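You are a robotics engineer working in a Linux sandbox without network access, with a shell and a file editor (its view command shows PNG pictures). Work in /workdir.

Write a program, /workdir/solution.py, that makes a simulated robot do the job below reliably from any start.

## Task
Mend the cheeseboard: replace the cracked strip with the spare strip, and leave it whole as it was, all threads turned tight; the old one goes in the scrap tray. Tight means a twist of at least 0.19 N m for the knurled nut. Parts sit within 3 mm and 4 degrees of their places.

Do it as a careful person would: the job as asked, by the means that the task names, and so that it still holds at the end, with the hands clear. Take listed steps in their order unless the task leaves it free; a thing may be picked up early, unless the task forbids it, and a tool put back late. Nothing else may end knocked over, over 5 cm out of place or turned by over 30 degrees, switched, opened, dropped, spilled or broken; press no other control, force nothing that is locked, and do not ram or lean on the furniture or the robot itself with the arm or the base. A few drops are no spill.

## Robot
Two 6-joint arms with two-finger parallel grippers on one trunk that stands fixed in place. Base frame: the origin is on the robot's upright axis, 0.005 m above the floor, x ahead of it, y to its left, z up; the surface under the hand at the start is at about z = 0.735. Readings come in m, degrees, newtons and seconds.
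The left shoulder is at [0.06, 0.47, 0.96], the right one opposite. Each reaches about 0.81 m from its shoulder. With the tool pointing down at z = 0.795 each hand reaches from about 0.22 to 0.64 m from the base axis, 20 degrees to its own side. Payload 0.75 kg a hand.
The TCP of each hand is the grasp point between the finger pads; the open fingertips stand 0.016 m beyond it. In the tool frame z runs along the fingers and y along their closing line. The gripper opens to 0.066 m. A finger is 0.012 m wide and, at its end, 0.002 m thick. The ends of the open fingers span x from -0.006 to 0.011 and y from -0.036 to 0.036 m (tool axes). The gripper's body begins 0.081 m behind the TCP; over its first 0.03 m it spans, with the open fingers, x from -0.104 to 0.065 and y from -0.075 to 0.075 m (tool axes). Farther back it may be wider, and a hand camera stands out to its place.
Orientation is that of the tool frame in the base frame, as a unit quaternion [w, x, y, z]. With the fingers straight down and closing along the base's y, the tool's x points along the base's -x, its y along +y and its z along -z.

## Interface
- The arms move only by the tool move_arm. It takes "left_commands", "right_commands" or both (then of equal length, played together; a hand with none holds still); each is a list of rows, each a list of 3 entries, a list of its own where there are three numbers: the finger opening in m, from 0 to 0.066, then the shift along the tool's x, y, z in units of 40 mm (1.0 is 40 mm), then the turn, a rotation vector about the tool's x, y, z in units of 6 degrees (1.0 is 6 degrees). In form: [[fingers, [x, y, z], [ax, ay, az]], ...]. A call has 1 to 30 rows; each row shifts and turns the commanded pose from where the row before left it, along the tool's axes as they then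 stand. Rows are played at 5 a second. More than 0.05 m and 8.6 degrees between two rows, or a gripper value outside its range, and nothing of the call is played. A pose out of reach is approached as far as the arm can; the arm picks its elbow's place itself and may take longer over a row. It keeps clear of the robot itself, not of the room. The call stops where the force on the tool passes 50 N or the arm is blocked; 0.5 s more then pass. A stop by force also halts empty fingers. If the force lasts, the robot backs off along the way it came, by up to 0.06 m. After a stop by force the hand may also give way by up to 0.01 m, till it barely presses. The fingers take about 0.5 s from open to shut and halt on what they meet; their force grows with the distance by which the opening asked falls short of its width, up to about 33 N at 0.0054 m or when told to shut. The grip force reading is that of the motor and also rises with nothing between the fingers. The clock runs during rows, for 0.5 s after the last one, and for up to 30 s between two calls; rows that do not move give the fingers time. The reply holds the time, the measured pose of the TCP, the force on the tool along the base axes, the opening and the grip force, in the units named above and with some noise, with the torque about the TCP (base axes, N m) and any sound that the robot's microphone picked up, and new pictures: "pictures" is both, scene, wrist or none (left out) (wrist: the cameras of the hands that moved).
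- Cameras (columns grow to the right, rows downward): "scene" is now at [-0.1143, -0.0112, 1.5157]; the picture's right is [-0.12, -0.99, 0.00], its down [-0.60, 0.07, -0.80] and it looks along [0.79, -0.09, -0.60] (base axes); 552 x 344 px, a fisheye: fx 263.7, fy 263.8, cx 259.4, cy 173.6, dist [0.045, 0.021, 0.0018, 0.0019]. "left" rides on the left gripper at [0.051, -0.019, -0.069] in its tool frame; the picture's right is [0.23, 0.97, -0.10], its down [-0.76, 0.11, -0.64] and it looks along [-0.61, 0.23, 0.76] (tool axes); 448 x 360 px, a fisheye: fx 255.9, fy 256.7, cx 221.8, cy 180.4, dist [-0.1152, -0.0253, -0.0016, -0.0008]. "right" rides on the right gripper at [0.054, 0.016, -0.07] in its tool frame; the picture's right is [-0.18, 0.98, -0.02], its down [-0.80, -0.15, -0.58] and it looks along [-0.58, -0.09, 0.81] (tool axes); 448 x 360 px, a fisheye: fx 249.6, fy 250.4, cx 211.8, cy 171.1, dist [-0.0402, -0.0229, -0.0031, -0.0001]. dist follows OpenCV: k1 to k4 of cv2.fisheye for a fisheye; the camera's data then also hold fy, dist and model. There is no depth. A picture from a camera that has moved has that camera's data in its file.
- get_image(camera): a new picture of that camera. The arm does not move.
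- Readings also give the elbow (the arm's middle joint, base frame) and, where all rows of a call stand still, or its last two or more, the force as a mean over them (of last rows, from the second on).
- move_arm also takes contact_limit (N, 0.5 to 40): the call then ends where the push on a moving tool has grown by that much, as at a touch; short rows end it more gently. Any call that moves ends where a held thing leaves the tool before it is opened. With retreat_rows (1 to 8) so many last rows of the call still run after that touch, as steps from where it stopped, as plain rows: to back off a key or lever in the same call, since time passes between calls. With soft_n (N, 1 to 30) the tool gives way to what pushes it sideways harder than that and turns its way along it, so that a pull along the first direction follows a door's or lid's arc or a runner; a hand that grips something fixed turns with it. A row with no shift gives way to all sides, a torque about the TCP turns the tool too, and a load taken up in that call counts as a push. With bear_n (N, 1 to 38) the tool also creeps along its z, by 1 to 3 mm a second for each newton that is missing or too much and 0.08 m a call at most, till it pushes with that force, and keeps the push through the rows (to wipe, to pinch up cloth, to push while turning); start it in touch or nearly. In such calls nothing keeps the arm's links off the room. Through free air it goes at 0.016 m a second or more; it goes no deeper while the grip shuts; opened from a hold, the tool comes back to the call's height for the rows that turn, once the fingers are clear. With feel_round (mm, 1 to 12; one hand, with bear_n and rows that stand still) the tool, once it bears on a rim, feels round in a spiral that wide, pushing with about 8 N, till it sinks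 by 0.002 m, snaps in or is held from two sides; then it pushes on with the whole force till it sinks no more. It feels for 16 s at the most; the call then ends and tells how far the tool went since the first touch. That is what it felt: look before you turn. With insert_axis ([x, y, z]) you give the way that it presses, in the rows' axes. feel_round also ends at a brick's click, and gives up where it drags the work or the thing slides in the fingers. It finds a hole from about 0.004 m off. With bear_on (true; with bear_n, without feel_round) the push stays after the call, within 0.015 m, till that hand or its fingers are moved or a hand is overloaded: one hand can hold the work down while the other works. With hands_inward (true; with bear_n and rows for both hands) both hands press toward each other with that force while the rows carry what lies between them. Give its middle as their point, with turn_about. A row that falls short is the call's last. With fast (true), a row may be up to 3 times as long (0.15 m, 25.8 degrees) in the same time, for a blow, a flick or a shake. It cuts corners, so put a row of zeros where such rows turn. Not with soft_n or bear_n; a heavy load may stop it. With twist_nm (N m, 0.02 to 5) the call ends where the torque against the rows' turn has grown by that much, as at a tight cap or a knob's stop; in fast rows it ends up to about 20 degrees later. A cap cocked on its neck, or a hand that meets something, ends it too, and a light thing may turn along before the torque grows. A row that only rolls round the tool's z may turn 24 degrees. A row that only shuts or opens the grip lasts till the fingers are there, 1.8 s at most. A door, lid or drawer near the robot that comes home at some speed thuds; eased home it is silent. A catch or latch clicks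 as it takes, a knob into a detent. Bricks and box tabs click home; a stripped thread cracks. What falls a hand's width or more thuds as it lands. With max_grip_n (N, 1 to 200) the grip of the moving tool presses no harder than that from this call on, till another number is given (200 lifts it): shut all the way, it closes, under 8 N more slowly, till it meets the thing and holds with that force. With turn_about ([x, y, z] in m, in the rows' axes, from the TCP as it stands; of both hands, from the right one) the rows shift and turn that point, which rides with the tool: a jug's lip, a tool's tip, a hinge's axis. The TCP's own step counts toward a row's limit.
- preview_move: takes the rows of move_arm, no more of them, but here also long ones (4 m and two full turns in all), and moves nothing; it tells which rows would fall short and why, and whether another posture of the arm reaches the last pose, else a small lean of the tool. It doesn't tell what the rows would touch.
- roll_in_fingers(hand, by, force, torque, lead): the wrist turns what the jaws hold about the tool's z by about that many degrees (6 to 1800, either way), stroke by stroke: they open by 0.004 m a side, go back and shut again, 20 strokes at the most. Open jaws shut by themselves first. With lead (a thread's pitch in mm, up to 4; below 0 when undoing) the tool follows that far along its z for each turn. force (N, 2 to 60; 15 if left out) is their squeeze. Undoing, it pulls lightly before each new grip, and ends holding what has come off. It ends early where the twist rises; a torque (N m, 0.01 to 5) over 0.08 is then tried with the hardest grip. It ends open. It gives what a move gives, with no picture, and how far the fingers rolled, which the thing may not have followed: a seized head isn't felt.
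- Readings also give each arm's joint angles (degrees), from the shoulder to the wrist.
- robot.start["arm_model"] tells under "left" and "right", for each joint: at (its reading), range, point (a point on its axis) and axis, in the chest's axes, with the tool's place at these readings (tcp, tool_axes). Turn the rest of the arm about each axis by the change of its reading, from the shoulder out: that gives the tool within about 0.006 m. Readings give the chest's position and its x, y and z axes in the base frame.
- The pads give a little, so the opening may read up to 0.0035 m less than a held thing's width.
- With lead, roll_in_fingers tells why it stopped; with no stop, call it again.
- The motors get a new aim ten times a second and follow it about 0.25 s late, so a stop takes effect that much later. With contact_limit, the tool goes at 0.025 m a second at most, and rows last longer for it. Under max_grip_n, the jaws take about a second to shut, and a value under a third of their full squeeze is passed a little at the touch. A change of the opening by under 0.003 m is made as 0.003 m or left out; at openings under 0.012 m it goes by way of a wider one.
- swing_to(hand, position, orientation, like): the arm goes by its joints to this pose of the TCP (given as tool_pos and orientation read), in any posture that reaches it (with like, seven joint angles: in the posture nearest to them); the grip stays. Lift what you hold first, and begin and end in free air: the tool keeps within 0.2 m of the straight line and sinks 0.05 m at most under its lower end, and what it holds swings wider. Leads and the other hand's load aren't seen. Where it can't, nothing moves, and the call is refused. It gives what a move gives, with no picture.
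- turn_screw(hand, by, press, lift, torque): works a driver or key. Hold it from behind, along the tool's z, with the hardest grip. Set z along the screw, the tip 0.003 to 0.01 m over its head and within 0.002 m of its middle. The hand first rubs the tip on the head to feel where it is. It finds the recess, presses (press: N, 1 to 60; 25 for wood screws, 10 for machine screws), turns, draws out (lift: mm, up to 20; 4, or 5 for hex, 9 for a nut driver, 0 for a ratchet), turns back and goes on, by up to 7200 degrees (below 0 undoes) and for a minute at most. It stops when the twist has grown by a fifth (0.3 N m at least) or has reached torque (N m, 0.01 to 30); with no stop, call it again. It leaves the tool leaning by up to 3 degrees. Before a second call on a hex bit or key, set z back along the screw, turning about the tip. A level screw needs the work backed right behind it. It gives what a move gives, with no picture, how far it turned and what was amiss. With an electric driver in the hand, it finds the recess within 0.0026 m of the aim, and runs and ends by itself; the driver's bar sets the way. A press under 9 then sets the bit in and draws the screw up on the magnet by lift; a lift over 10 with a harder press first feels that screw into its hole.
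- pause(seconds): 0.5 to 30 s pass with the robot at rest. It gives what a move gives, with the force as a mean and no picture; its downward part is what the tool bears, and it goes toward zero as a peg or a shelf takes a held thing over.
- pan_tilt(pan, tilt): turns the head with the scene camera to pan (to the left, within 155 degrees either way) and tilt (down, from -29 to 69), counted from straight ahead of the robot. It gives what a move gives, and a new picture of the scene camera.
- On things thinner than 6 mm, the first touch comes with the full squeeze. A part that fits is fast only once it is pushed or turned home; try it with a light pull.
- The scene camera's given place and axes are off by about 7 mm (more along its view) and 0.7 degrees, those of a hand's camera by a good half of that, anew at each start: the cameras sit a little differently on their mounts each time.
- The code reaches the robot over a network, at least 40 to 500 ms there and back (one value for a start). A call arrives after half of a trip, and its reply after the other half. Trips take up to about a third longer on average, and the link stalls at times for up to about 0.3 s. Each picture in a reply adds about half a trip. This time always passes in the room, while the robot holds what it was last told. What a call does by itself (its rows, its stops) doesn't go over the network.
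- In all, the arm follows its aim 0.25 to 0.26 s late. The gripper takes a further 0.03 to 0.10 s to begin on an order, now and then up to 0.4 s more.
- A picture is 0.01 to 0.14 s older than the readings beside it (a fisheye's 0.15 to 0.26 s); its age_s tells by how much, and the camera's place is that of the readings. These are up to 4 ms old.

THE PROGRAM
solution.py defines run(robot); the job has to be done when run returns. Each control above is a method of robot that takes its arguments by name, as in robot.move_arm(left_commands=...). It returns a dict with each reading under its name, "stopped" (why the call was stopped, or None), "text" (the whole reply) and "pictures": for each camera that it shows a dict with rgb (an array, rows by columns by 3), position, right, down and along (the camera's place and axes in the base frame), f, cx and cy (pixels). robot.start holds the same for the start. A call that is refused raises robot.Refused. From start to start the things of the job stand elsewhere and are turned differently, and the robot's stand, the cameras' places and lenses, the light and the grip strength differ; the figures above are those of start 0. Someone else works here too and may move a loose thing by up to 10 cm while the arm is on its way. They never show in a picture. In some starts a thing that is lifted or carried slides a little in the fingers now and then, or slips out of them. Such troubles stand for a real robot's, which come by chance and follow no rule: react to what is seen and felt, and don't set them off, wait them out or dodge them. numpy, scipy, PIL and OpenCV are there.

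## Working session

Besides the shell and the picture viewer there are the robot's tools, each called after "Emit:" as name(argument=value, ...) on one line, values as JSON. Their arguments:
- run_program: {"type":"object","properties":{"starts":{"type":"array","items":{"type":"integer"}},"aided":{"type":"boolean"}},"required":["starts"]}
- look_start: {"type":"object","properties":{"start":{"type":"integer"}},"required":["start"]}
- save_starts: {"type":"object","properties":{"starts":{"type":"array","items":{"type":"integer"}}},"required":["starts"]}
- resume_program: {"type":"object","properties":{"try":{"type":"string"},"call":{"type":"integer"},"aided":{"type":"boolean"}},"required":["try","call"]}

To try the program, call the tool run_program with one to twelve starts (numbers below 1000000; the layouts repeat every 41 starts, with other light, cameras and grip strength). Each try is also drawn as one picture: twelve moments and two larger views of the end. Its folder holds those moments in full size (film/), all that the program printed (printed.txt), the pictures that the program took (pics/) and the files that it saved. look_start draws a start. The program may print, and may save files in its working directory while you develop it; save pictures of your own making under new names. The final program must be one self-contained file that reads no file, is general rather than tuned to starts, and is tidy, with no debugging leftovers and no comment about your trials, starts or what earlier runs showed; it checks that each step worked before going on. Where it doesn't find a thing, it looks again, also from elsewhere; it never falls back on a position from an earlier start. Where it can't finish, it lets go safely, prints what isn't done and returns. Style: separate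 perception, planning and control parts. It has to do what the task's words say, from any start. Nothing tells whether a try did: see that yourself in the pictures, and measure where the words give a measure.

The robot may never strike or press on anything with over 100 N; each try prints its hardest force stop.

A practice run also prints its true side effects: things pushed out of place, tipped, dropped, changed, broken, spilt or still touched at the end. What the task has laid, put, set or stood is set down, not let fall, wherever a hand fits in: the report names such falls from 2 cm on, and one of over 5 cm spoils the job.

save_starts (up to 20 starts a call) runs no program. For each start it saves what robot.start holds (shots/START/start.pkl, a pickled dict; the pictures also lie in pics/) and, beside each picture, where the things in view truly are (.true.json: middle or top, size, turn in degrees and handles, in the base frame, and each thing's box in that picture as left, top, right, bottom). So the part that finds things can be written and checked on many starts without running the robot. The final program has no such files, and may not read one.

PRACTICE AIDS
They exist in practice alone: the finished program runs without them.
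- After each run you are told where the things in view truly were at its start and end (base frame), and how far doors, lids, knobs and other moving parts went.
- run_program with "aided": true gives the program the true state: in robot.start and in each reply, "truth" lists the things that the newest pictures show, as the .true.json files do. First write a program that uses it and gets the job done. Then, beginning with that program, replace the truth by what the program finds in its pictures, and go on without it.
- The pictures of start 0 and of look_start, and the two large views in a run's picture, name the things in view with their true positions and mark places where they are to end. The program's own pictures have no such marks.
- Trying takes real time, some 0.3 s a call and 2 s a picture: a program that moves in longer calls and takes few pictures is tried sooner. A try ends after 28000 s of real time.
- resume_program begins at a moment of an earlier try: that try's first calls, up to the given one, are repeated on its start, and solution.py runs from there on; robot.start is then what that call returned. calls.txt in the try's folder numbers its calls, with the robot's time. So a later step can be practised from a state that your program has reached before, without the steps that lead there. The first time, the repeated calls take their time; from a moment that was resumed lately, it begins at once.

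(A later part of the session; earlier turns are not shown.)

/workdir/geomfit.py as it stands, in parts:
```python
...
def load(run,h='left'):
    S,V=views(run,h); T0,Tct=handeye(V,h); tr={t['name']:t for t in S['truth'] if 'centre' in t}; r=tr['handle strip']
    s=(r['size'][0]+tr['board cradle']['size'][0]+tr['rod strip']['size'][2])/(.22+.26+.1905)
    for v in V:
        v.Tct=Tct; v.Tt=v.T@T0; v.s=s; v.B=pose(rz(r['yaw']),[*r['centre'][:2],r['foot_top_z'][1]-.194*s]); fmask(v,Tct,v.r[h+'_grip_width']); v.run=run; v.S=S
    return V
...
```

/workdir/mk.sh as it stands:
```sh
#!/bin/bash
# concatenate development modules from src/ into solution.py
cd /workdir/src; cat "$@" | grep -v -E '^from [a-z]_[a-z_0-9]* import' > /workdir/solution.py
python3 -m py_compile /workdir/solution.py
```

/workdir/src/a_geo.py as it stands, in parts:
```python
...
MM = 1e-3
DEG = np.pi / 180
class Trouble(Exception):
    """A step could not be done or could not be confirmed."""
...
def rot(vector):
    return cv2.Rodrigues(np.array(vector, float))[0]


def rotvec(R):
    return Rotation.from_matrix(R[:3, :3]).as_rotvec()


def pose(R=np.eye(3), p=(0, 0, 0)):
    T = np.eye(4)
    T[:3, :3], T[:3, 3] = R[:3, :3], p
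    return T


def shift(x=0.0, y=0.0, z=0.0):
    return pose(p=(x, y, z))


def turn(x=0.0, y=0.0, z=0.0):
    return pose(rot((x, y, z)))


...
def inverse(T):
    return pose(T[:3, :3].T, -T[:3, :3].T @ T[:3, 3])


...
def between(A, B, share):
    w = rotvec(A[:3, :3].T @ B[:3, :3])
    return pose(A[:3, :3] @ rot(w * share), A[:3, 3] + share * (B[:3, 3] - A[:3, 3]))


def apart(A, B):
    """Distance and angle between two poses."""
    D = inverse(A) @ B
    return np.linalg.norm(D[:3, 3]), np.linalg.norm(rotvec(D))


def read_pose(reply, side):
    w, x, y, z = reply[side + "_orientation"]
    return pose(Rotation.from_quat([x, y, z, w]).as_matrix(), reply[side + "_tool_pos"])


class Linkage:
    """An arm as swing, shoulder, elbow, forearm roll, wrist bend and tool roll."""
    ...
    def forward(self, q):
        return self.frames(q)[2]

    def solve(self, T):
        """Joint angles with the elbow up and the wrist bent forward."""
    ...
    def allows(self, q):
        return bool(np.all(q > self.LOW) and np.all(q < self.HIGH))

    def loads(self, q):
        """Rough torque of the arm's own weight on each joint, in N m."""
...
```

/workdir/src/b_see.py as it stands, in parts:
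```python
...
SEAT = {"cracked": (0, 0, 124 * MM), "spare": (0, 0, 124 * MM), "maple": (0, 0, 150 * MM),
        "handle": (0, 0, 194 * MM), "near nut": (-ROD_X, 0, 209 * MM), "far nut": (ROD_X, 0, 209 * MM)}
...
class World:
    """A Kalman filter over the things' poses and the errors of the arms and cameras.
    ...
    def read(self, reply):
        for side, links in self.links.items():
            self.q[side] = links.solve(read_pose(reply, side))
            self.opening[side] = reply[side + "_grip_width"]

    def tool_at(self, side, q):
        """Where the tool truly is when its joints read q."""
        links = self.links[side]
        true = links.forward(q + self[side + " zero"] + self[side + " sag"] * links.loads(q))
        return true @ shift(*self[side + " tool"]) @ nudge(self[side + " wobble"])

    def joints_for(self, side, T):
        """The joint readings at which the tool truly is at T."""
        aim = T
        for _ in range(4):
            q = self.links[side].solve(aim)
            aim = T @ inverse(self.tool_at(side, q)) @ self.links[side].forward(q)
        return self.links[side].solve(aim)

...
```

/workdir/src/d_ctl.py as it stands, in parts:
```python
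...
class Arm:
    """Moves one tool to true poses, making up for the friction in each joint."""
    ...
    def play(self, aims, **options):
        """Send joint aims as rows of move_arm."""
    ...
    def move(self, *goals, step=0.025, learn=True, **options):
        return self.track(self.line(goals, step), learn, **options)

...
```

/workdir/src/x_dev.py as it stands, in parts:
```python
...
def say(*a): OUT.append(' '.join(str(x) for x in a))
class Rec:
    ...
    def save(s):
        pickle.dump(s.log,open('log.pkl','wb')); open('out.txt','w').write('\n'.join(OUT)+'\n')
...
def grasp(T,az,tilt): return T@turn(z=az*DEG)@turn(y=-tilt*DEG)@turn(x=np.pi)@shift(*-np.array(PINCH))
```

```bash
cd /workdir && cat runs/011_start1/out.txt; python3 - <<'EOF'
import pickle,numpy as np
np.set_printoptions(precision=2,suppress=True,linewidth=200)
d=pickle.load(open('runs/011_start1/data.pkl','rb'))
M=np.array([[.8,-.6,0],[.6,.8,0],[0,0,1]])
for k,v in d.items():
    print(k)
    a0,q0,c0,p0,e0,j0=v[0]
    for a,q,c,p,e,j in v:
        print('  ',(M@(c-c0)*1e3).round(1),(M@(p-p0)*1e3).round(1), (j-j0)[[0,1,3,4,5,6]])
EOF
```

```text
rep
   [0. 0. 0.] [0. 0. 0.] [0. 0. 0. 0. 0. 0.]
   [0. 0. 0.] [ 0.   0.1 -1.1] [ 0.   0.   0.1  0.  -0.1  0. ]
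   [0. 0. 0.] [-0.2 -0.  -0.4] [ 0.  -0.1  0.1  0.   0.   0.1]
   [0. 0. 0.] [-0.4 -0.  -1.3] [ 0.  -0.1  0.4  0.  -0.2  0.1]
   [0. 0. 0.] [ 0.1 -0.  -1.7] [ 0.   0.   0.3  0.  -0.3  0. ]
   [0. 0. 0.] [-0.4 -0.1 -0.8] [ 0.  -0.1  0.3  0.  -0.1  0.1]
   [0. 0. 0.] [-0.3  0.  -1.4] [ 0.  -0.1  0.4  0.  -0.3  0.2]
   [0. 0. 0.] [-0.1  0.  -1.5] [ 0.  -0.2  0.5  0.  -0.4  0.1]
z.3
   [0. 0. 0.] [0. 0. 0.] [0. 0. 0. 0. 0. 0.]
   [ 0.   0.  -0.3] [-0.5  0.1 -0.3] [ 0.   0.   0.2  0.   0.  -0.1]
   [ 0.   0.  -0.6] [-0.3  0.1 -0.4] [ 0.   0.   0.2  0.  -0.1 -0.1]
   [ 0.   0.  -0.9] [-0.5  0.2 -1.4] [ 0.  -0.2  0.6  0.  -0.4 -0.1]
   [ 0.   0.  -1.2] [-0.6  0.2 -1.5] [ 0.  -0.2  0.7  0.  -0.4 -0.1]
   [ 0.   0.  -1.5] [-0.6  0.2 -1.5] [ 0.  -0.2  0.7  0.  -0.4 -0.1]
   [-0.  -0.  -1.8] [-0.6  0.2 -1.5] [ 0.  -0.2  0.7  0.  -0.4 -0.1]
   [-0.  -0.  -2.1] [-0.6  0.2 -1.5] [ 0.  -0.2  0.7  0.  -0.4 -0.1]
   [-0.  -0.  -2.4] [-0.5 -0.  -3. ] [ 0.  -0.2  1.   0.  -0.7 -0.1]
   [-0.  -0.  -2.7] [-0.5 -0.  -3.3] [ 0.  -0.2  1.1  0.  -0.7 -0.3]
   [-0. -0. -3.] [-0.5 -0.  -3.4] [ 0.  -0.2  1.1  0.  -0.7 -0.3]
   [-0.  -0.  -3.3] [-0.5 -0.  -3.4] [ 0.  -0.2  1.1  0.  -0.7 -0.3]
   [-0.  -0.  -3.6] [-0.8  0.  -3.9] [ 0.  -0.3  1.2  0.  -0.8 -0.3]
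   [-0.  -0.  -3.9] [-0.9 -0.  -4.1] [ 0.  -0.3  1.3  0.  -0.9 -0.3]
   [-0.  -0.  -4.2] [-0.9  0.2 -5. ] [ 0.  -0.3  1.5  0.  -1.  -0.3]
   [-0.  -0.  -4.5] [-0.9  0.2 -5. ] [ 0.  -0.3  1.5  0.  -1.  -0.3]
   [-0.  -0.  -4.8] [-1.   0.1 -5.5] [ 0.  -0.4  1.6  0.  -1.1 -0.3]
   [-0.  -0.  -5.1] [-1.   0.  -5.4] [ 0.  -0.4  1.8  0.  -1.2 -0.3]
   [-0.  -0.  -5.4] [-1.   0.  -5.7] [ 0.  -0.5  1.9  0.  -1.3 -0.3]
   [-0.  -0.  -5.7] [-1.   0.  -5.7] [ 0.  -0.5  2.   0.  -1.3 -0.4]
   [-0. -0. -6.] [-1.3  0.2 -6. ] [ 0.  -0.5  2.1  0.  -1.4 -0.4]
   [-0.  -0.  -6.3] [-1.3  0.2 -6. ] [ 0.  -0.5  2.1  0.  -1.4 -0.4]
   [-0.  -0.  -6.6] [-1.4 -0.  -7.6] [ 0.  -0.6  2.4  0.  -1.7 -0.4]
   [-0.  -0.  -6.9] [-1.4 -0.  -7.5] [ 0.  -0.6  2.4  0.  -1.7 -0.4]
   [-0.  -0.  -7.2] [-1.4 -0.  -7.5] [ 0.  -0.6  2.4  0.  -1.7 -0.4]
z2
   [0. 0. 0.] [0. 0. 0.] [0. 0. 0. 0. 0. 0.]
   [ 0.  0. -2.] [-0.5 -0.  -1.9] [ 0.  -0.2  0.6  0.  -0.5  0. ]
   [ 0.  0. -4.] [-0.3  0.1 -4. ] [-0.1 -0.2  1.   0.  -0.8 -0.2]
   [-0.  0. -6.] [ 0.   0.8 -5.9] [-0.1 -0.2  1.4  0.  -1.3 -0.3]
   [-0.  0. -8.] [ 0.   0.6 -7.7] [-0.1 -0.3  1.9  0.  -1.7 -0.3]
   [ -0.  -0. -10.] [ -0.2   0.6 -10.5] [-0.1 -0.4  2.6 -0.1 -2.2 -0.3]
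   [ -0.  -0. -12.] [ -0.6   0.5 -12.6] [-0.1 -0.5  3.2 -0.1 -2.7 -0.4]
   [ -0.  -0. -14.] [  0.2   0.5 -13.8] [-0.1 -0.5  3.4 -0.1 -3.  -0.5]
   [ -0.   0. -16.] [ -0.6   0.4 -16.9] [-0.1 -0.7  4.3 -0.1 -3.6 -0.5]
   [ -0.   0. -18.] [ -0.2   0.5 -17.2] [-0.1 -0.7  4.3 -0.1 -3.8 -0.6]
tan
   [0. 0. 0.] [0. 0. 0.] [0. 0. 0. 0. 0. 0.]
   [-0.   0.3  0. ] [0. 0. 0.] [0. 0. 0. 0. 0. 0.]
   [-0.   0.6  0. ] [-0.3  0.4 -1.9] [-0.1  0.   0.4  0.  -0.2 -0.1]
   [-0.   0.9 -0. ] [-0.3  0.4 -1.9] [-0.1  0.   0.4  0.  -0.2 -0.1]
   [-0.   1.2  0. ] [-0.3  0.4 -1.9] [-0.1  0.   0.4  0.  -0.2 -0.1]
   [-0.   1.5  0. ] [-0.3  1.4 -2. ] [-0.2  0.   0.3  0.  -0.2 -0.2]
   [-0.   1.8  0. ] [-0.3  1.4 -2. ] [-0.2  0.   0.3  0.  -0.2 -0.2]
   [-0.   2.1  0. ] [-0.3  1.4 -2. ] [-0.2  0.   0.3  0.  -0.2 -0.2]
   [-0.   2.4  0. ] [-0.3  1.4 -2. ] [-0.2  0.   0.3  0.  -0.2 -0.2]
   [-0.   2.7  0. ] [-0.2  2.5 -1.7] [-0.3  0.   0.3  0.  -0.2 -0.3]
   [-0.  3.  0.] [-0.2  2.5 -1.7] [-0.3  0.   0.3  0.  -0.2 -0.3]
   [-0.   3.3 -0. ] [-0.2  2.5 -1.7] [-0.3  0.   0.3  0.  -0.2 -0.3]
   [-0.   3.6  0. ] [-0.2  2.5 -1.7] [-0.3  0.   0.3  0.  -0.2 -0.3]
   [-0.   3.9  0. ] [ 0.   3.6 -1.9] [-0.4  0.   0.3  0.  -0.2 -0.4]
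   [-0.   4.2  0. ] [ 0.   3.6 -1.9] [-0.4  0.   0.3  0.  -0.2 -0.4]
   [-0.   4.5  0. ] [ 0.   3.6 -1.9] [-0.4  0.   0.3  0.  -0.2 -0.4]
   [-0.   4.8  0. ] [-0.1  4.1 -1.9] [-0.5  0.   0.3  0.  -0.2 -0.5]
   [-0.   5.1  0. ] [-0.   4.4 -1.7] [-0.5  0.   0.3  0.  -0.2 -0.6]
   [-0.   5.4  0. ] [-0.   4.4 -1.7] [-0.5  0.   0.3  0.  -0.2 -0.6]
   [-0.   5.7  0. ] [-0.   4.4 -1.7] [-0.5  0.   0.3  0.  -0.2 -0.6]
   [-0.   5.4  0. ] [-0.   4.4 -1.7] [-0.5  0.   0.3  0.  -0.2 -0.6]
   [-0.   5.1  0. ] [-0.   4.4 -1.7] [-0.5  0.   0.3  0.  -0.2 -0.6]
   [-0.   4.8  0. ] [-0.   4.4 -1.7] [-0.6  0.   0.3  0.  -0.2 -0.6]
   [-0.   4.5  0. ] [-0.   4.4 -1.7] [-0.5  0.   0.3  0.  -0.2 -0.6]
   [-0.   4.2  0. ] [-0.   4.4 -1.7] [-0.5  0.   0.3  0.  -0.2 -0.6]
   [-0.   3.9  0. ] [-0.   4.4 -1.7] [-0.6  0.   0.3  0.  -0.2 -0.6]
   [-0.   3.6  0. ] [-0.   4.4 -1.7] [-0.6  0.   0.4  0.  -0.2 -0.6]
   [-0.   3.3  0. ] [-0.   4.4 -1.6] [-0.6  0.   0.3  0.  -0.2 -0.6]
   [-0.  3.  0.] [-0.   4.4 -1.6] [-0.6  0.   0.3  0.  -0.2 -0.6]
   [-0.   2.7  0. ] [-0.   4.4 -1.6] [-0.6  0.   0.3  0.  -0.2 -0.6]
   [-0.   2.4  0. ] [-0.   4.4 -1.6] [-0.6  0.   0.3  0.  -0.2 -0.6]
   [-0.   2.1  0. ] [-0.   3.7 -1.6] [-0.5  0.   0.4  0.  -0.2 -0.5]
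   [-0.   1.8  0. ] [-0.   3.7 -1.6] [-0.5  0.   0.4  0.  -0.2 -0.5]
   [-0.   1.5  0. ] [-0.   3.7 -1.6] [-0.5  0.   0.4  0.  -0.2 -0.5]
   [-0.   1.2  0. ] [-0.   3.7 -1.6] [-0.5  0.   0.4  0.  -0.2 -0.5]
   [-0.   0.9  0. ] [-0.2  3.3 -1.7] [-0.4  0.   0.4  0.  -0.2 -0.4]
   [-0.   0.6  0. ] [-0.2  3.3 -1.7] [-0.4  0.   0.4  0.  -0.2 -0.4]
   [-0.   0.3  0. ] [-0.3  2.7 -1.7] [-0.3  0.   0.4  0.  -0.2 -0.4]
   [-0.  0.  0.] [-0.3  2.7 -1.7] [-0.3  0.   0.4  0.  -0.2 -0.4]
   [-0.  -0.3  0. ] [-0.4  2.  -1.7] [-0.3  0.   0.4  0.  -0.2 -0.3]
rad
   [0. 0. 0.] [0. 0. 0.] [0. 0. 0. 0. 0. 0.]
   [ 0.3 -0.   0. ] [0. 0. 0.] [0. 0. 0. 0. 0. 0.]
   [ 0.6 -0.   0. ] [0. 0. 0.] [0. 0. 0. 0. 0. 0.]
   [ 0.9 -0.   0. ] [0. 0. 0.] [0.  0.  0.  0.  0.  0.1]
   [ 1.2 -0.  -0. ] [0. 0. 0.] [0.  0.  0.  0.  0.  0.1]
   [ 1.5 -0.  -0. ] [ 0.1 -0.1  0. ] [0.  0.  0.  0.  0.  0.1]
   [ 1.8 -0.  -0. ] [ 1.1 -0.1  1.3] [ 0.   0.  -0.3  0.   0.   0.1]
   [ 2.1 -0.  -0. ] [ 1.1 -0.1  1.3] [ 0.   0.  -0.3  0.   0.   0.1]
   [ 2.4 -0.  -0. ] [ 1.1 -0.1  1.3] [ 0.   0.  -0.3  0.   0.   0.1]
   [ 2.7 -0.  -0. ] [ 1.3 -0.2  1.7] [ 0.   0.  -0.4  0.   0.   0.1]
   [ 3. -0. -0.] [ 1.3 -0.2  1.7] [ 0.   0.  -0.4  0.   0.   0.1]
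   [ 3.3 -0.  -0. ] [ 1.3 -0.2  1.7] [ 0.   0.  -0.4  0.   0.   0.1]
   [ 3.6 -0.  -0. ] [ 1.3 -0.2  1.7] [ 0.   0.  -0.4  0.   0.   0.1]
   [ 3.9 -0.  -0. ] [ 1.3 -0.2  1.7] [ 0.   0.  -0.4  0.   0.   0.1]
   [ 4.2  0.  -0. ] [ 1.7 -0.4  2.8] [ 0.   0.  -0.6  0.   0.   0.1]
   [ 4.5  0.  -0. ] [ 1.8 -0.6  3.5] [ 0.   0.  -0.7  0.   0.1  0.2]
   [ 4.8  0.  -0. ] [ 2.3 -0.5  5. ] [ 0.   0.  -1.   0.   0.2  0.2]
   [ 5.1  0.  -0. ] [ 2.3 -0.6  5.4] [ 0.   0.  -1.1  0.   0.2  0.2]
   [ 5.4  0.  -0. ] [ 2.3 -0.6  5.4] [ 0.   0.  -1.1  0.   0.2  0.2]
   [ 5.7  0.  -0. ] [ 2.3 -0.6  5.4] [ 0.   0.  -1.1  0.   0.2  0.2]
   [ 5.4  0.  -0. ] [ 2.3 -0.6  5.4] [ 0.   0.  -1.1  0.   0.2  0.2]
   [ 5.1  0.  -0. ] [ 2.3 -0.6  5.4] [ 0.   0.  -1.1  0.   0.2  0.2]
   [ 4.8  0.  -0. ] [ 2.3 -0.6  5.4] [ 0.   0.  -1.1  0.   0.2  0.2]
   [ 4.5  0.  -0. ] [ 2.2 -0.6  5.4] [ 0.   0.  -1.1  0.   0.3  0.2]
   [ 4.2  0.  -0. ] [ 2.2 -0.6  5.4] [ 0.   0.  -1.1  0.   0.3  0.2]
   [ 3.9  0.  -0. ] [ 2.2 -0.6  5.4] [ 0.   0.  -1.   0.   0.3  0.2]
   [3.6 0.  0. ] [ 2.2 -0.6  5.4] [ 0.   0.  -1.   0.   0.3  0.2]
   [3.3 0.  0. ] [ 2.2 -0.6  5.4] [ 0.   0.  -1.   0.   0.2  0.2]
   [3. 0. 0.] [ 2.2 -0.6  5.4] [ 0.   0.  -1.   0.   0.2  0.2]
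   [2.7 0.  0. ] [ 2.2 -0.6  5.4] [ 0.   0.  -1.   0.   0.2  0.2]
   [2.4 0.  0. ] [ 2.1 -0.7  5.4] [ 0.   0.  -1.   0.   0.2  0.2]
   [2.1 0.  0. ] [ 2.1 -0.7  5.4] [ 0.   0.  -1.   0.   0.2  0.2]
   [1.8 0.  0. ] [ 1.4 -0.5  3.8] [ 0.   0.  -0.8  0.   0.2  0.2]
   [1.5 0.  0. ] [ 1.4 -0.5  3.8] [ 0.   0.  -0.8  0.   0.2  0.2]
   [1.2 0.  0. ] [ 1.4 -0.5  3.8] [ 0.   0.  -0.8  0.   0.2  0.2]
   [0.9 0.  0. ] [ 1.  -0.6  1.5] [ 0.   0.  -0.3  0.   0.1  0.2]
   [0.6 0.  0. ] [ 1.  -0.6  1.5] [ 0.   0.  -0.3  0.   0.1  0.2]
   [0.3 0.  0. ] [ 0.9 -0.7  1.3] [ 0.   0.  -0.3  0.   0.1  0.2]
   [-0.  0. -0.] [-0.4 -0.6  0.6] [ 0.  -0.1  0.   0.   0.1  0.2]
   [-0.3  0.  -0. ] [-0.4 -0.6  0.6] [ 0.  -0.1  0.   0.   0.1  0.2]
   [-0.6  0.   0. ] [-0.4 -0.6  0.6] [ 0.  -0.1  0.   0.   0.1  0.2]
   [-0.9  0.   0. ] [-0.7 -0.6  0.6] [ 0.  -0.1  0.   0.   0.1  0.2]
   [-1.2  0.   0. ] [-1.5 -0.8 -0.3] [ 0.  -0.4  0.6  0.  -0.2  0.2]
   [-1.5  0.   0. ] [-1.5 -0.8 -0.3] [ 0.  -0.4  0.6  0.  -0.2  0.2]
```

```bash
cd /workdir && ls runs/006_start1 | head; cat > lagfit.py <<'EOF'
import sys,glob; sys.path.insert(0,'src')
from x_dev import *
rows=[]
for f in sys.argv[1:]:
    try: log=pickle.load(open(f+'/log.pkl','rb'))
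    except Exception as e: print(f,e); continue
    for side in ('left','right'):
        links=Linkage(log[0][2],side); C=read_pose(log[0][2],side); qp=links.solve(C)
        for i,(n,k,r) in enumerate(log):
            if n=='swing_to' and k['hand']==side:
                w,x,y,z=k['orientation']; C=pose(Rotation.from_quat([x,y,z,w]).as_matrix(),k['position'])
            if side+'_commands' not in k: continue
            if r['stopped'] or 'short' in r['text']: break
            A=[links.solve(C)]
            for row in k[side+'_commands']: C=C@pose(rot(np.array(row[2])*6*DEG),np.array(row[1])*.04); A.append(links.solve(C))
            q=links.solve(read_pose(r,side)); A=np.array(A)
            if r[side+'_grip_force']<3 and len(A)>3:
                for j in range(6):
                    d=np.diff(A[:,j]); s=np.sign(d[-1]); m=0
                    for x in d[::-1]:
                        if x*s<-1e-6: break
                        m+=abs(x)
                    if m>(3 if j==1 else 1.5)*DEG: rows.append((f+side,j,s,(A[-1,j]-q[j])/DEG,links.loads(q)[j],abs(d[-1])/DEG))
for j in range(6):
    for s in(-1,1):
        X=np.array([r[3:] for r in rows if r[1]==j and r[2]==s and abs(r[3])<4])
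        if len(X)<4: continue
        M=np.c_[np.ones(len(X)),np.abs(X[:,1])]; c=np.linalg.lstsq(M,X[:,0],rcond=None)[0]
        print(j,s,len(X),'mean %.2f sd %.2f'%(X[:,0].mean(),X[:,0].std()),'fit',c.round(3),'res %.2f'%(X[:,0]-M@c).std(),'load',X[:,1].min().round(1),X[:,1].max().round(1))
EOF
python3 lagfit.py runs/00[5-9]* runs/01*
```

```text
calls.txt
film
film.png
log.pkl
pics
printed.txt
solution.pyTraceback (most recent call last):
  File "/workdir/lagfit.py", line 9, in <module>
    for i,(n,k,r) in enumerate(log):
          ^^^^^^^
ValueError: too many values to unpack (expected 3)
```

```bash
cd /workdir && sed -i 's/for i,(n,k,r) in enumerate(log):/for i,(n,k,r,*_) in enumerate(log):/' lagfit.py && python3 lagfit.py runs/00[5-9]* runs/01*
```

```text
0 -1 14 mean 0.19 sd 0.25 fit [0.19 0.  ] res 0.25 load 0.0 0.0
0 1 11 mean 0.01 sd 0.11 fit [0.01 0.  ] res 0.11 load 0.0 0.0
1 -1 16 mean -0.82 sd 0.45 fit [ 0.18 -0.18] res 0.17 load 3.7 10.0
1 1 17 mean 0.52 sd 0.34 fit [ 2.77 -0.27] res 0.26 load 6.6 10.0
2 -1 7 mean -0.46 sd 0.20 fit [-3.32  0.69] res 0.17 load 3.8 4.3
2 1 32 mean 0.28 sd 0.23 fit [ 0.32 -0.01] res 0.23 load 1.4 4.4
3 -1 8 mean 0.02 sd 0.19 fit [-0.1   0.75] res 0.18 load 0.1 0.3
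3 1 6 mean 0.32 sd 0.42 fit [0.08 2.24] res 0.30 load 0.0 0.4
4 -1 26 mean -0.23 sd 0.29 fit [-0.1  -1.86] res 0.25 load -0.3 0.3
4 1 7 mean 0.02 sd 0.20 fit [ 0.11 -0.63] res 0.17 load -0.5 0.1
5 -1 16 mean 0.11 sd 0.27 fit [0.11 0.  ] res 0.27 load 0.0 0.0
5 1 21 mean 0.29 sd 0.25 fit [0.29 0.  ] res 0.25 load 0.0 0.0
```

```bash
cd /workdir && cat truth.py | head -40; cat > strokes.py <<'EOF'
import sys,glob,json; sys.path.insert(0,'src')
from x_dev import *
from truth import *
def rng(links,N,tilt,m=3*DEG):
    azs=np.arange(-360,361,5); best=(0,0,0); run=None;qp=None
    for a in azs:
        qs=[links.solve(grasp(N@shift(z=h),a,tilt)) for h in(-.007,.02)]
        ok=all(np.all(q>links.LOW+m) and np.all(q<links.HIGH-m) for q in qs)
        if ok and run is not None and np.abs(qs[0]-qp).max()<.6: pass
        else: run=a if ok else None
        qp=qs[0]
        if run is not None and a-run>best[0]: best=(a-run,run,a)
    return best
for k in range(40):
    st=pickle.load(open(f'shots/{k}/start.pkl','rb'))
    tr=json.load(open(glob.glob(f'shots/{k}/pics/*scene.true.json')[0]))
    tr=tr if isinstance(tr,list) else tr['things']
    h=[t for t in tr if t['name']=='board cradle'][0]; s=max(h['size'])/.26
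    B=shift(*h['centre'][:2],h['foot_top_z'][0])@turn(z=h['yaw']*DEG)
    out=[]
    for nut in('near nut','far nut'):
      N=B@shift(*np.array(SEAT[nut])*s)
      for side in ('left','right'):
        if nut=='near nut' and side=='right': continue
        out.append([int(rng(Linkage(st,side),N,t)[0]) for t in ((0,10,20,30,-10,-20,-30,-40) if nut=='far nut' and side=='left' else (0,-20))])
    print(k,B[:3,3].round(2),round(s,2),out)
EOF
OMP_NUM_THREADS=1 python3 strokes.py
```

```text
import json,glob
def things(s):
    T={}
    for c in ('scene','left','right'):
        for t in json.load(open(f'shots/{s}/pics/000_{c}.true.json'))['things']:
            k=(t['name'],tuple(t.get('centre',t.get('top'))))
            T[k]=t
    return list(T.values())
if __name__=='__main__':
  import sys
  for s in range(int(sys.argv[1]),int(sys.argv[2])):
    T=things(s)
    st=sorted([t for t in T if 'strip' in t['name'] and 'spare' not in t['name']],key=lambda t:t['foot_top_z'][0])
    g=lambda n:[t for t in T if t['name']==n and 'centre' in t]
    r=st[0]
    print(s,r['centre'][:2],r['yaw'],r['size'],r['foot_top_z'],' '.join(f"{t['name'][:4]}{t['size'][2]*1000:.0f}" + ('' if abs(t['yaw']-r['yaw'])<3 else '*') for t in st[1:]),'top',st[-1]['foot_top_z'][1])
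    import numpy as np
    n=g('knurled nut')
    print('    nuts',[(t['size'],t['foot_top_z'],t['yaw']) for t in n], round(float(np.linalg.norm(np.array(n[0]['centre'])-n[-1]['centre'])),4))
    print('    ',*[(k[:5],g(k)[0]['centre'],g(k)[0]['yaw']) for k in ('spare strip','scrap tray','repair parts board') if g(k)], g('repair parts board')[0]['size'], g('repair parts board')[0]['foot_top_z'],set(t['name'] for t in T if 'strip' not in t['name'])-{'knurled nut','scrap tray','repair parts board','board cradle'})
0 [0.5  0.08 0.74] 0.94 [[335, 205], [0, 0, 0, 40, 0, 0, 85, 105], [0, 0]]
1 [0.4  0.1  0.73] 0.95 [[335, 330], [125, 80, 80, 85, 190, 180, 180, 175], [0, 90]]
2 [0.42 0.14 0.75] 1.03 [[335, 330], [335, 90, 85, 85, 210, 190, 185, 185], [0, 0]]
3 [0.39 0.13 0.74] 1.07 [[330, 330], [335, 100, 90, 90, 240, 205, 195, 190], [0, 40]]
4 [0.42 0.02 0.74] 1.03 [[335, 250], [0, 0, 0, 35, 0, 0, 80, 105], [330, 195]]
5 [0.42 0.11 0.73] 1.01 [[335, 330], [0, 70, 70, 80, 155, 165, 170, 170], [0, 65]]
6 [0.41 0.12 0.74] 0.99 [[335, 325], [335, 85, 85, 80, 195, 185, 180, 180], [0, 25]]
7 [0.44 0.09 0.74] 1.01 [[335, 315], [0, 5, 45, 55, 0, 100, 130, 140], [0, 65]]
8 [0.37 0.11 0.73] 0.97 [[335, 330], [335, 130, 105, 100, 335, 235, 215, 205], [0, 120]]
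9 [0.37 0.09 0.74] 1.02 [[335, 330], [80, 75, 75, 80, 175, 175, 175, 175], [0, 140]]
10 [0.39 0.07 0.74] 1.07 [[335, 330], [0, 30, 55, 60, 10, 120, 140, 150], [0, 150]]
11 [0.43 0.1  0.75] 1.04 [[335, 330], [0, 25, 50, 65, 0, 115, 135, 145], [0, 60]]
12 [0.41 0.14 0.73] 0.95 [[330, 330], [335, 135, 105, 100, 335, 240, 215, 205], [0, 0]]Traceback (most recent call last):
  File "/workdir/strokes.py", line 18, in <module>
    h=[t for t in tr if t['name']=='board cradle'][0]; s=max(h['size'])/.26
      ~~~~~~~~~~~~~~~~~~~~~~~~~~~~~~~~~~~~~~~~~~~~^^^
IndexError: list index out of range
```

```bash
cd /workdir && cat > src/x_e4.py <<'EOF'
from x_dev import *
def run(robot):
    R=Rec(robot)
    try: main(R)
    except Exception: say(traceback.format_exc())
    finally: R.save()
def main(R):
    W=World(R.start); L=Arm(R,W,'left'); Rt=Arm(R,W,'right')
    Rt.move(shift(0,-.25,0)@Rt.pose)
    data=[]
    rng=np.random.default_rng(0)
    P=[(.3,.2,1.05,-90,0),(.4,.18,1.02,-90,0),(.48,.08,1.02,-90,20),(.46,.05,1.02,-220,-30),(.35,.1,1.02,-200,-15),(.35,.2,1.02,-140,0),(.35,.42,1.02,-120,0),(.42,.42,.86,-90,10),(.28,.42,.86,-90,10),(.25,.45,.9,-150,0),(.5,.45,.88,-90,0),(.45,.4,1.03,-170,0)]
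    for (x,y,z,az,tilt) in P:
        t=L.links.solve(grasp(shift(x,y,z),az,tilt))
        if not L.links.allows(t): say('skip',x,y,t/DEG); continue
        n=int(np.abs(t-L.aim).max()/(4*DEG))+1
        L.play([L.aim+(t-L.aim)*(k+1)/n for k in range(n)])
        s0=rng.choice([-1,1],6)
        for s in (s0,-s0):
            b=np.array([1,3,1.5,1.2,1.5,1.5])*DEG
            L.play([t-s*(b+1*DEG)]*2+[t-s*DEG*k for k in(1.2,.6,.25,0)])
            data.append((L.q,s,L.aim-L.q,L.links.loads(L.q)))
    pickle.dump(data,open('data.pkl','wb'))
EOF
./mk.sh a_geo.py b_see.py d_ctl.py x_dev.py x_e4.py
```

```text
(no output)
```

Emit:
run_program(starts=[1,6,8], aided=true)

```text
start 1: the program ran to its end; ended at 89 s after 37 calls; force stops 0; side effects: none; picture: runs/012_start1/film.png
truly, at the start (base frame, m): rod strip middle [0.4, 0.103, 0.836], turned -83.0 degrees; padauk board strip middle [0.4, 0.103, 0.78], turned -83.0 degrees; maple board strip middle [0.4, 0.103, 0.799], turned -83.0 degrees; spare strip middle [0.421, 0.403, 0.759], turned -83.0 degrees; maple board strip middle [0.4, 0.103, 0.862], turned -83.0 degrees; handle strip middle [0.4, 0.103, 0.895], turned -83.0 degrees; knurled nut middle [0.392, 0.174, 0.923], turned -83.0 degrees; knurled nut middle [0.409, 0.032, 0.923], turned -83.0 degrees; cracked strip middle [0.4, 0.103, 0.831], turned -83.0 degrees; scrap tray top [0.498, -0.176, 0.736], turned -93.0 degrees; board cradle middle [0.4, 0.103, 0.748], turned -83.0 degrees; repair parts board middle [0.336, 0.393, 0.739], turned -83.0 degrees; scrap tray middle [0.498, -0.176, 0.751], turned -93.0 degrees; leaflet middle [0.684, 0.176, 0.864], turned -89.0 degrees
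truly, at the end (base frame, m): rod strip middle [0.4, 0.103, 0.836], turned -83.0 degrees; padauk board strip middle [0.4, 0.103, 0.78], turned -83.0 degrees; maple board strip middle [0.4, 0.103, 0.799], turned -83.0 degrees; spare strip middle [0.421, 0.403, 0.759], turned -83.0 degrees; maple board strip middle [0.4, 0.103, 0.862], turned -83.0 degrees; handle strip middle [0.4, 0.103, 0.895], turned -83.0 degrees; knurled nut middle [0.392, 0.174, 0.923], turned -83.0 degrees; knurled nut middle [0.409, 0.032, 0.923], turned -83.0 degrees; cracked strip middle [0.4, 0.103, 0.831], turned -83.0 degrees; scrap tray top [0.498, -0.176, 0.736], turned -93.0 degrees; repair parts board middle [0.336, 0.393, 0.739], turned -83.0 degrees; leaflet middle [0.684, 0.176, 0.864], turned -89.0 degrees; scrap tray middle [0.498, -0.176, 0.751], turned -93.0 degrees; finishing pyramid middle [0.333, 0.776, 0.891], turned 115.0 degrees; board cradle middle [0.4, 0.103, 0.748], turned -83.0 degrees

start 6: the program ran to its end; ended at 93 s after 37 calls; force stops 0; side effects: none; picture: runs/012_start6/film.png
truly, at the start (base frame, m): rod strip middle [0.411, 0.121, 0.846], turned -86.0 degrees; padauk board strip middle [0.411, 0.121, 0.788], turned -86.0 degrees; maple board strip middle [0.411, 0.121, 0.808], turned -86.0 degrees; spare strip middle [0.449, 0.42, 0.767], turned -86.0 degrees; maple board strip middle [0.411, 0.121, 0.874], turned -86.0 degrees; handle strip middle [0.411, 0.121, 0.908], turned -86.0 degrees; knurled nut middle [0.406, 0.195, 0.937], turned -86.0 degrees; knurled nut middle [0.416, 0.047, 0.937], turned -86.0 degrees; cracked strip middle [0.411, 0.121, 0.841], turned -86.0 degrees; scrap tray top [0.34, -0.19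, 0.742], turned -86.0 degrees; repair parts board middle [0.361, 0.414, 0.745], turned -86.0 degrees; board cradle middle [0.411, 0.121, 0.755], turned -86.0 degrees; scrap tray middle [0.34, -0.19, 0.758], turned -86.0 degrees
truly, at the end (base frame, m): rod strip middle [0.411, 0.121, 0.846], turned -86.0 degrees; padauk board strip middle [0.411, 0.121, 0.788], turned -86.0 degrees; maple board strip middle [0.411, 0.121, 0.808], turned -86.0 degrees; spare strip middle [0.449, 0.42, 0.767], turned -86.0 degrees; maple board strip middle [0.411, 0.121, 0.874], turned -86.0 degrees; handle strip middle [0.411, 0.121, 0.908], turned -86.0 degrees; knurled nut middle [0.406, 0.195, 0.937], turned -86.0 degrees; knurled nut middle [0.416, 0.047, 0.937], turned -86.0 degrees; cracked strip middle [0.411, 0.121, 0.841], turned -86.0 degrees; scrap tray top [0.34, -0.19, 0.742], turned -86.0 degrees; repair parts board middle [0.361, 0.414, 0.745], turned -86.0 degrees; scrap tray middle [0.34, -0.19, 0.758], turned -86.0 degrees; board cradle middle [0.411, 0.121, 0.755], turned -86.0 degrees

start 8: the program ran to its end; ended at 89 s after 37 calls; force stops 0; side effects: none; picture: runs/012_start8/film.png
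truly, at the start (base frame, m): rod strip middle [0.368, 0.112, 0.837], turned -91.0 degrees; padauk board strip middle [0.368, 0.112, 0.78], turned -91.0 degrees; maple board strip middle [0.368, 0.112, 0.8], turned -91.0 degrees; spare strip middle [0.428, 0.407, 0.759], turned -91.0 degrees; maple board strip middle [0.368, 0.112, 0.864], turned -91.0 degrees; handle strip middle [0.368, 0.112, 0.898], turned -91.0 degrees; knurled nut middle [0.368, 0.185, 0.927], turned -91.0 degrees; knurled nut middle [0.367, 0.039, 0.927], turned -91.0 degrees; cracked strip middle [0.368, 0.112, 0.832], turned -91.0 degrees; scrap tray top [0.37, -0.186, 0.734], turned -97.0 degrees; board cradle middle [0.368, 0.112, 0.747], turned -91.0 degrees; scrap tray middle [0.37, -0.186, 0.75], turned -97.0 degrees; repair parts board middle [0.34, 0.407, 0.738], turned -91.0 degrees
truly, at the end (base frame, m): rod strip middle [0.368, 0.112, 0.837], turned -91.0 degrees; padauk board strip middle [0.368, 0.112, 0.78], turned -91.0 degrees; maple board strip middle [0.368, 0.112, 0.8], turned -91.0 degrees; spare strip middle [0.428, 0.407, 0.759], turned -91.0 degrees; maple board strip middle [0.368, 0.112, 0.864], turned -91.0 degrees; handle strip middle [0.368, 0.112, 0.898], turned -91.0 degrees; knurled nut middle [0.368, 0.185, 0.927], turned -91.0 degrees; knurled nut middle [0.367, 0.039, 0.927], turned -91.0 degrees; cracked strip middle [0.368, 0.112, 0.832], turned -91.0 degrees; scrap tray top [0.37, -0.186, 0.734], turned -97.0 degrees; repair parts board middle [0.34, 0.407, 0.738], turned -91.0 degrees; scrap tray middle [0.37, -0.186, 0.75], turned -97.0 degrees; board cradle middle [0.368, 0.112, 0.747], turned -91.0 degrees; leaflet middle [0.647, 0.089,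 0.863], turned -95.0 degrees; finishing pyramid middle [0.457, 0.82, 0.891], turned 74.0 degrees
```

```bash
cd /workdir && cat runs/012_*/out.txt; python3 - <<'EOF'
import pickle,glob,numpy as np
np.set_printoptions(precision=3,suppress=True,linewidth=200)
for j in range(6):
  for f in sorted(glob.glob('runs/012_*')):
    d=np.array(pickle.load(open(f+'/data.pkl','rb')))
    s,lag,ld=d[:,1,j],d[:,2,j]*57.3,d[:,3,j]
    M=np.c_[np.ones(len(s)),s,ld,s*abs(ld)] if j in(1,2) else np.c_[np.ones(len(s)),s]
    c=np.linalg.lstsq(M,lag,rcond=None)[0]; print(j,f,c,(lag-M@c).std().round(2),ld.min().round(1),ld.max().round(1))
EOF
```

```text
0 runs/012_start1 [-0.156  0.145] 0.22 0.0 0.0
0 runs/012_start6 [0.001 0.12 ] 0.24 0.0 0.0
0 runs/012_start8 [-0.009  0.14 ] 0.14 0.0 0.0
1 runs/012_start1 [ 0.509  0.529 -0.126  0.06 ] 0.16 1.9 10.2
1 runs/012_start6 [ 0.321  0.676 -0.111  0.062] 0.16 1.9 10.2
1 runs/012_start8 [ 0.549  0.496 -0.159  0.085] 0.18 1.9 10.2
2 runs/012_start1 [-1.675  0.645  0.345 -0.077] 0.26 3.1 4.6
2 runs/012_start6 [-0.371  0.871  0.045 -0.13 ] 0.23 3.1 4.6
2 runs/012_start8 [-2.641 -0.752  0.688  0.272] 0.39 3.1 4.6
3 runs/012_start1 [0.423 0.161] 0.48 -0.1 0.2
3 runs/012_start6 [0.152 0.169] 0.49 -0.1 0.2
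3 runs/012_start8 [0.313 0.133] 0.45 -0.1 0.2
4 runs/012_start1 [0.07  0.226] 0.26 -0.0 0.4
4 runs/012_start6 [0.201 0.132] 0.23 -0.0 0.4
4 runs/012_start8 [-0.114  0.237] 0.35 -0.0 0.4
5 runs/012_start1 [-0.152  0.225] 0.37 0.0 0.0
5 runs/012_start6 [-0.201  0.213] 0.38 0.0 0.0
5 runs/012_start8 [-0.11   0.136] 0.36 0.0 0.0
```

```bash
cd /workdir && cat > src/d_ctl.py <<'EOF'
from b_see import *


# ======================================================================================
# Control
# ======================================================================================

class Arm:
    """Moves one tool to true poses, making up for the friction in each joint."""

    def __init__(self, robot, world, side):
        self.robot, self.world, self.side = robot, world, side
        self.links = world.links[side]
        self.reply = robot.start
        self.command = read_pose(robot.start, side)
        self.fingers = 0.066
        self.offset = np.zeros(6)

    @property
    def q(self):
        return self.world.q[self.side]

    @property
    def pose(self):
        return self.world.pose(self.side)

    @property
    def opening(self):
        return self.world.opening[self.side]

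    def lead(self, q, way):
        """How far the aim has to lead each joint to keep it moving one way."""
        load = self.links.loads(q)[1]
        sag = np.array([0, 0.45 - 0.13 * load, -0.2, 0, 0, 0])
        friction = np.array([0.14, 0.55 + 0.07 * abs(load), 0.33, 0.16, 0.2, 0.2])
        return self.offset + (sag + way * friction) * DEG

    def play(self, commands, **options):
        """Send commanded poses as rows of move_arm; tell whether they ran without a stop."""
        rows = []
        for goal in commands:
            start = self.command
            distance, angle = apart(start, goal)
            count = int(max(distance / 0.048, angle / (8.4 * DEG))) + 1
            for k in range(count):
                new = between(start, goal, (k + 1) / count)
                step, self.command = inverse(self.command) @ new, new
                rows.append([float(self.fingers), (step[:3, 3] / 0.04).round(7).tolist(),
                             (rotvec(step) / (6 * DEG)).round(7).tolist()])
        for first in range(0, len(rows), 30):
            self.reply = self.robot.move_arm(**{self.side + "_commands": rows[first:first + 30]}, **options)
            self.world.read(self.reply)
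            if self.reply["stopped"]:
                self.command = self.links.forward(self.q)
                return False
        return True

    def track(self, path, learn=0.7, **options):
        """Lead the joints through a list of joint readings."""
        commands, aim, at, way = [], self.links.solve(self.command), self.q, np.zeros(6)
        for q in path:
            moving = np.abs(q - at) > 0.03 * DEG
            way = np.where(moving, np.sign(q - at), way)
            at = np.where(moving | (way * (q - at) > 0), q, at)
            aim = np.where(way != 0, at + self.lead(q, way), aim)
            commands.append(self.links.forward(aim))
        for command in commands[::-1]:
            distance, angle = apart(command, commands[-1])
            if distance > 15 * MM or angle > 0.3 * DEG:
                break
            command[:3, :3] = commands[-1][:3, :3]
        done = self.play(commands, **options)
        if done:
            self.offset += learn * np.abs(way) * (at - self.q)
        return done

    def line(self, goals, step=0.025):
        """Joint readings along straight lines through the goals, easing in at the end."""
        path, last, q_last = [], self.pose, self.q
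        for goal in goals:
            q_goal = self.world.joints_for(self.side, goal)
            distance, angle = apart(last, goal)[0], np.abs(q_goal - q_last).max()
            count = int(max(distance / step, angle / (8 * DEG))) + 1
            shares = list(np.arange(1, count + 1) / count)
            if goal is goals[-1] and (distance / count > 5 * MM or angle / count > 3 * DEG):
                shares[-1:] = [1 - 0.45 / count, 1 - 0.15 / count, 1]
            for share in shares:
                T = self.world.tool_at(self.side, q_last + share * (q_goal - q_last))
                T[:3, 3] = last[:3, 3] + share * (goal[:3, 3] - last[:3, 3])
                path.append(self.world.joints_for(self.side, T))
            last, q_last = goal, q_goal
        if not all(map(self.links.allows, path)) or np.abs(np.diff([self.q] + path, axis=0)).max() > 45 * DEG:
            raise Trouble(f"the {self.side} arm cannot follow a path")
        return path

    def move(self, *goals, step=0.025, **options):
        return self.track(self.line(goals, step), **options)

    def hop(self, goal, learn):
        target, *above = (self.world.joints_for(self.side, shift(z=z * MM) @ goal) for z in (0, 12, 8, 5, 2.5))
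        way = np.where(target - above[0] > -0.05 * DEG, 1, -1)
        self.track([above[0] - 0.4 * DEG * way] * 2 + [above[0] - 0.15 * DEG * way, *above, target], learn)

    def slide(self, *steps, **options):
        return self.play([shift(*step) @ self.command for step in steps], **options)

    def grip(self, opening, **options):
        self.fingers = opening
        self.play([self.command], **options)
EOF
cat > src/x_e4.py <<'EOF'
from x_dev import *
def run(robot):
    R=Rec(robot)
    try: main(R)
    except Exception: say(traceback.format_exc())
    finally: R.save()
def main(R):
    W=World(R.start); L=Arm(R,W,'left'); Rt=Arm(R,W,'right')
    Rt.move(shift(0,-.25,0)@Rt.pose)
    P=[(.4,.18,1.02,-90,0),(.48,.08,1.02,-90,20),(.46,.05,1.02,-220,-30),(.35,.1,1.02,-200,-15),(.35,.2,1.02,-140,0),(.4,.12,1.02,-90,10)]
    def e(g): return np.r_[(L.pose[:3,3]-g[:3,3])*1000,rotvec(L.pose@inverse(g))/DEG]
    for (x,y,z,az,tilt) in P:
        g=grasp(shift(x,y,z-.03),az,tilt)
        L.move(shift(z=.02)@g,g); say('move',e(g))
        for k in range(4):
            L.hop(g,1 if k==0 else .6); say('  hop',e(g))
        for k in (3,6):
            L.slide((0,0,-.003)); say('  slide',e(shift(z=-k*MM)@g))
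EOF
./mk.sh a_geo.py b_see.py d_ctl.py x_dev.py x_e4.py
```

```text
(no output)
```

Emit:
run_program(starts=[1], aided=true)

```text
start 1: the program ran to its end; ended at 91 s after 44 calls; force stops 0; side effects: none; picture: runs/013_start1/film.png
truly, at the start (base frame, m): rod strip middle [0.4, 0.103, 0.836], turned -83.0 degrees; padauk board strip middle [0.4, 0.103, 0.78], turned -83.0 degrees; maple board strip middle [0.4, 0.103, 0.799], turned -83.0 degrees; spare strip middle [0.421, 0.403, 0.759], turned -83.0 degrees; maple board strip middle [0.4, 0.103, 0.862], turned -83.0 degrees; handle strip middle [0.4, 0.103, 0.895], turned -83.0 degrees; knurled nut middle [0.392, 0.174, 0.923], turned -83.0 degrees; knurled nut middle [0.409, 0.032, 0.923], turned -83.0 degrees; cracked strip middle [0.4, 0.103, 0.831], turned -83.0 degrees; scrap tray top [0.498, -0.176, 0.736], turned -93.0 degrees; board cradle middle [0.4, 0.103, 0.748], turned -83.0 degrees; repair parts board middle [0.336, 0.393, 0.739], turned -83.0 degrees; scrap tray middle [0.498, -0.176, 0.751], turned -93.0 degrees; leaflet middle [0.684, 0.176, 0.864], turned -89.0 degrees
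truly, at the end (base frame, m): rod strip middle [0.4, 0.103, 0.836], turned -83.0 degrees; padauk board strip middle [0.4, 0.103, 0.78], turned -83.0 degrees; maple board strip middle [0.4, 0.103, 0.799], turned -83.0 degrees; spare strip middle [0.421, 0.403, 0.759], turned -83.0 degrees; maple board strip middle [0.4, 0.103, 0.862], turned -83.0 degrees; handle strip middle [0.4, 0.103, 0.895], turned -83.0 degrees; knurled nut middle [0.392, 0.174, 0.923], turned -83.0 degrees; knurled nut middle [0.409, 0.032, 0.923], turned -83.0 degrees; cracked strip middle [0.4, 0.103, 0.831], turned -83.0 degrees; scrap tray top [0.498, -0.176, 0.736], turned -93.0 degrees; board cradle middle [0.4, 0.103, 0.748], turned -83.0 degrees; leaflet middle [0.684, 0.176, 0.864], turned -89.0 degrees; repair parts board middle [0.336, 0.393, 0.739], turned -83.0 degrees; scrap tray middle [0.498, -0.176, 0.751], turned -93.0 degrees
```

```bash
cd /workdir && cat runs/013_*/out.txt
```

```text
move [ 1.3  -0.2   1.99 -0.32 -0.32  0.  ]
  hop [-0.41  0.2   0.2  -0.    0.16  0.16]
  hop [ 0.5  -0.6   0.41  0.24 -0.08 -0.08]
  hop [ 0.5 -0.5  0.   0.  -0.  -0. ]
  hop [ 0.    0.4  -0.21 -0.16 -0.16  0.  ]
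  slide [ 0.6  -0.3   0.29 -0.32 -0.16  0.  ]
  slide [ 0.3  -0.    0.09 -0.16 -0.16  0.  ]
move [-0.79  0.72  9.27 -0.36 -0.35 -0.1 ]
  hop [ 0.69 -0.37 -4.51  0.21  0.57 -0.02]
  hop [ 0.5  -0.68 -0.32 -0.11 -0.25 -0.04]
  hop [ 0.4  -0.18  0.48 -0.12 -0.08  0.01]
  hop [-0.1   0.13  1.09  0.21 -0.25 -0.04]
  slide [-0.2   0.03 -0.01  0.29 -0.31  0.14]
  slide [-0.3   0.23 -0.81  0.3  -0.16  0.03]
move [-0.91  0.81 -3.18  0.19  0.05 -0.4 ]
  hop [-0.9   0.62 -0.58  0.27  0.05  0.21]
  hop [ 0.8   0.32 -0.77 -0.14  0.05 -0.13]
  hop [ 0.1   0.22 -0.08  0.03  0.03  0.17]
  hop [-0.3   0.12  0.02  0.08  0.   -0.04]
  slide [-0.2   0.12  0.22  0.08  0.   -0.04]
  slide [ 0.1   0.32  0.32  0.07 -0.02 -0.08]
move [-0.26 -0.22  0.57 -0.13  0.08 -0.12]
  hop [-0.06  0.58 -0.92 -0.28 -0.12 -0.13]
  hop [-0.35 -0.21  0.57  0.05  0.06  0.26]
  hop [ 0.14  0.18  0.37 -0.02 -0.05 -0.22]
  hop [ 0.14  0.08 -0.13  0.17 -0.09  0.04]
  slide [ 0.24 -0.32  0.17  0.29 -0.11  0.05]
  slide [ 0.14 -0.32 -0.32  0.15 -0.2   0.04]
move [-0.13 -0.11  0.89 -0.19  0.18  0.24]
  hop [ 0.78  0.57  0.4   0.04 -0.11 -0.27]
  hop [-0.93 -0.12  0.11  0.19 -0.18  0.13]
  hop [ 0.68  0.07 -0.2  -0.04  0.11 -0.23]
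  hop [-0.04 -0.91 -0.2   0.11  0.04  0.35]
  slide [-0.84 -0.31 -0.6   0.07  0.15  0.35]
  slide [-0.24 -0.41  0.    0.11  0.04  0.35]
move [-0.5  -0.22  0.56 -0.23 -0.    0.  ]
  hop [ 0.1   0.28 -0.54  0.02  0.25  0.06]
  hop [ 1.4   1.08 -0.04  0.02 -0.24  0.1 ]
  hop [-0.39 -0.82 -0.44  0.02  0.06 -0.25]
  hop [-0.5  -0.52 -0.04 -0.14 -0.09 -0.07]
  slide [ 0.1  -0.82 -0.14 -0.14 -0.09 -0.07]
  slide [-1.   -0.02 -1.94  0.02  0.07 -0.09]
```

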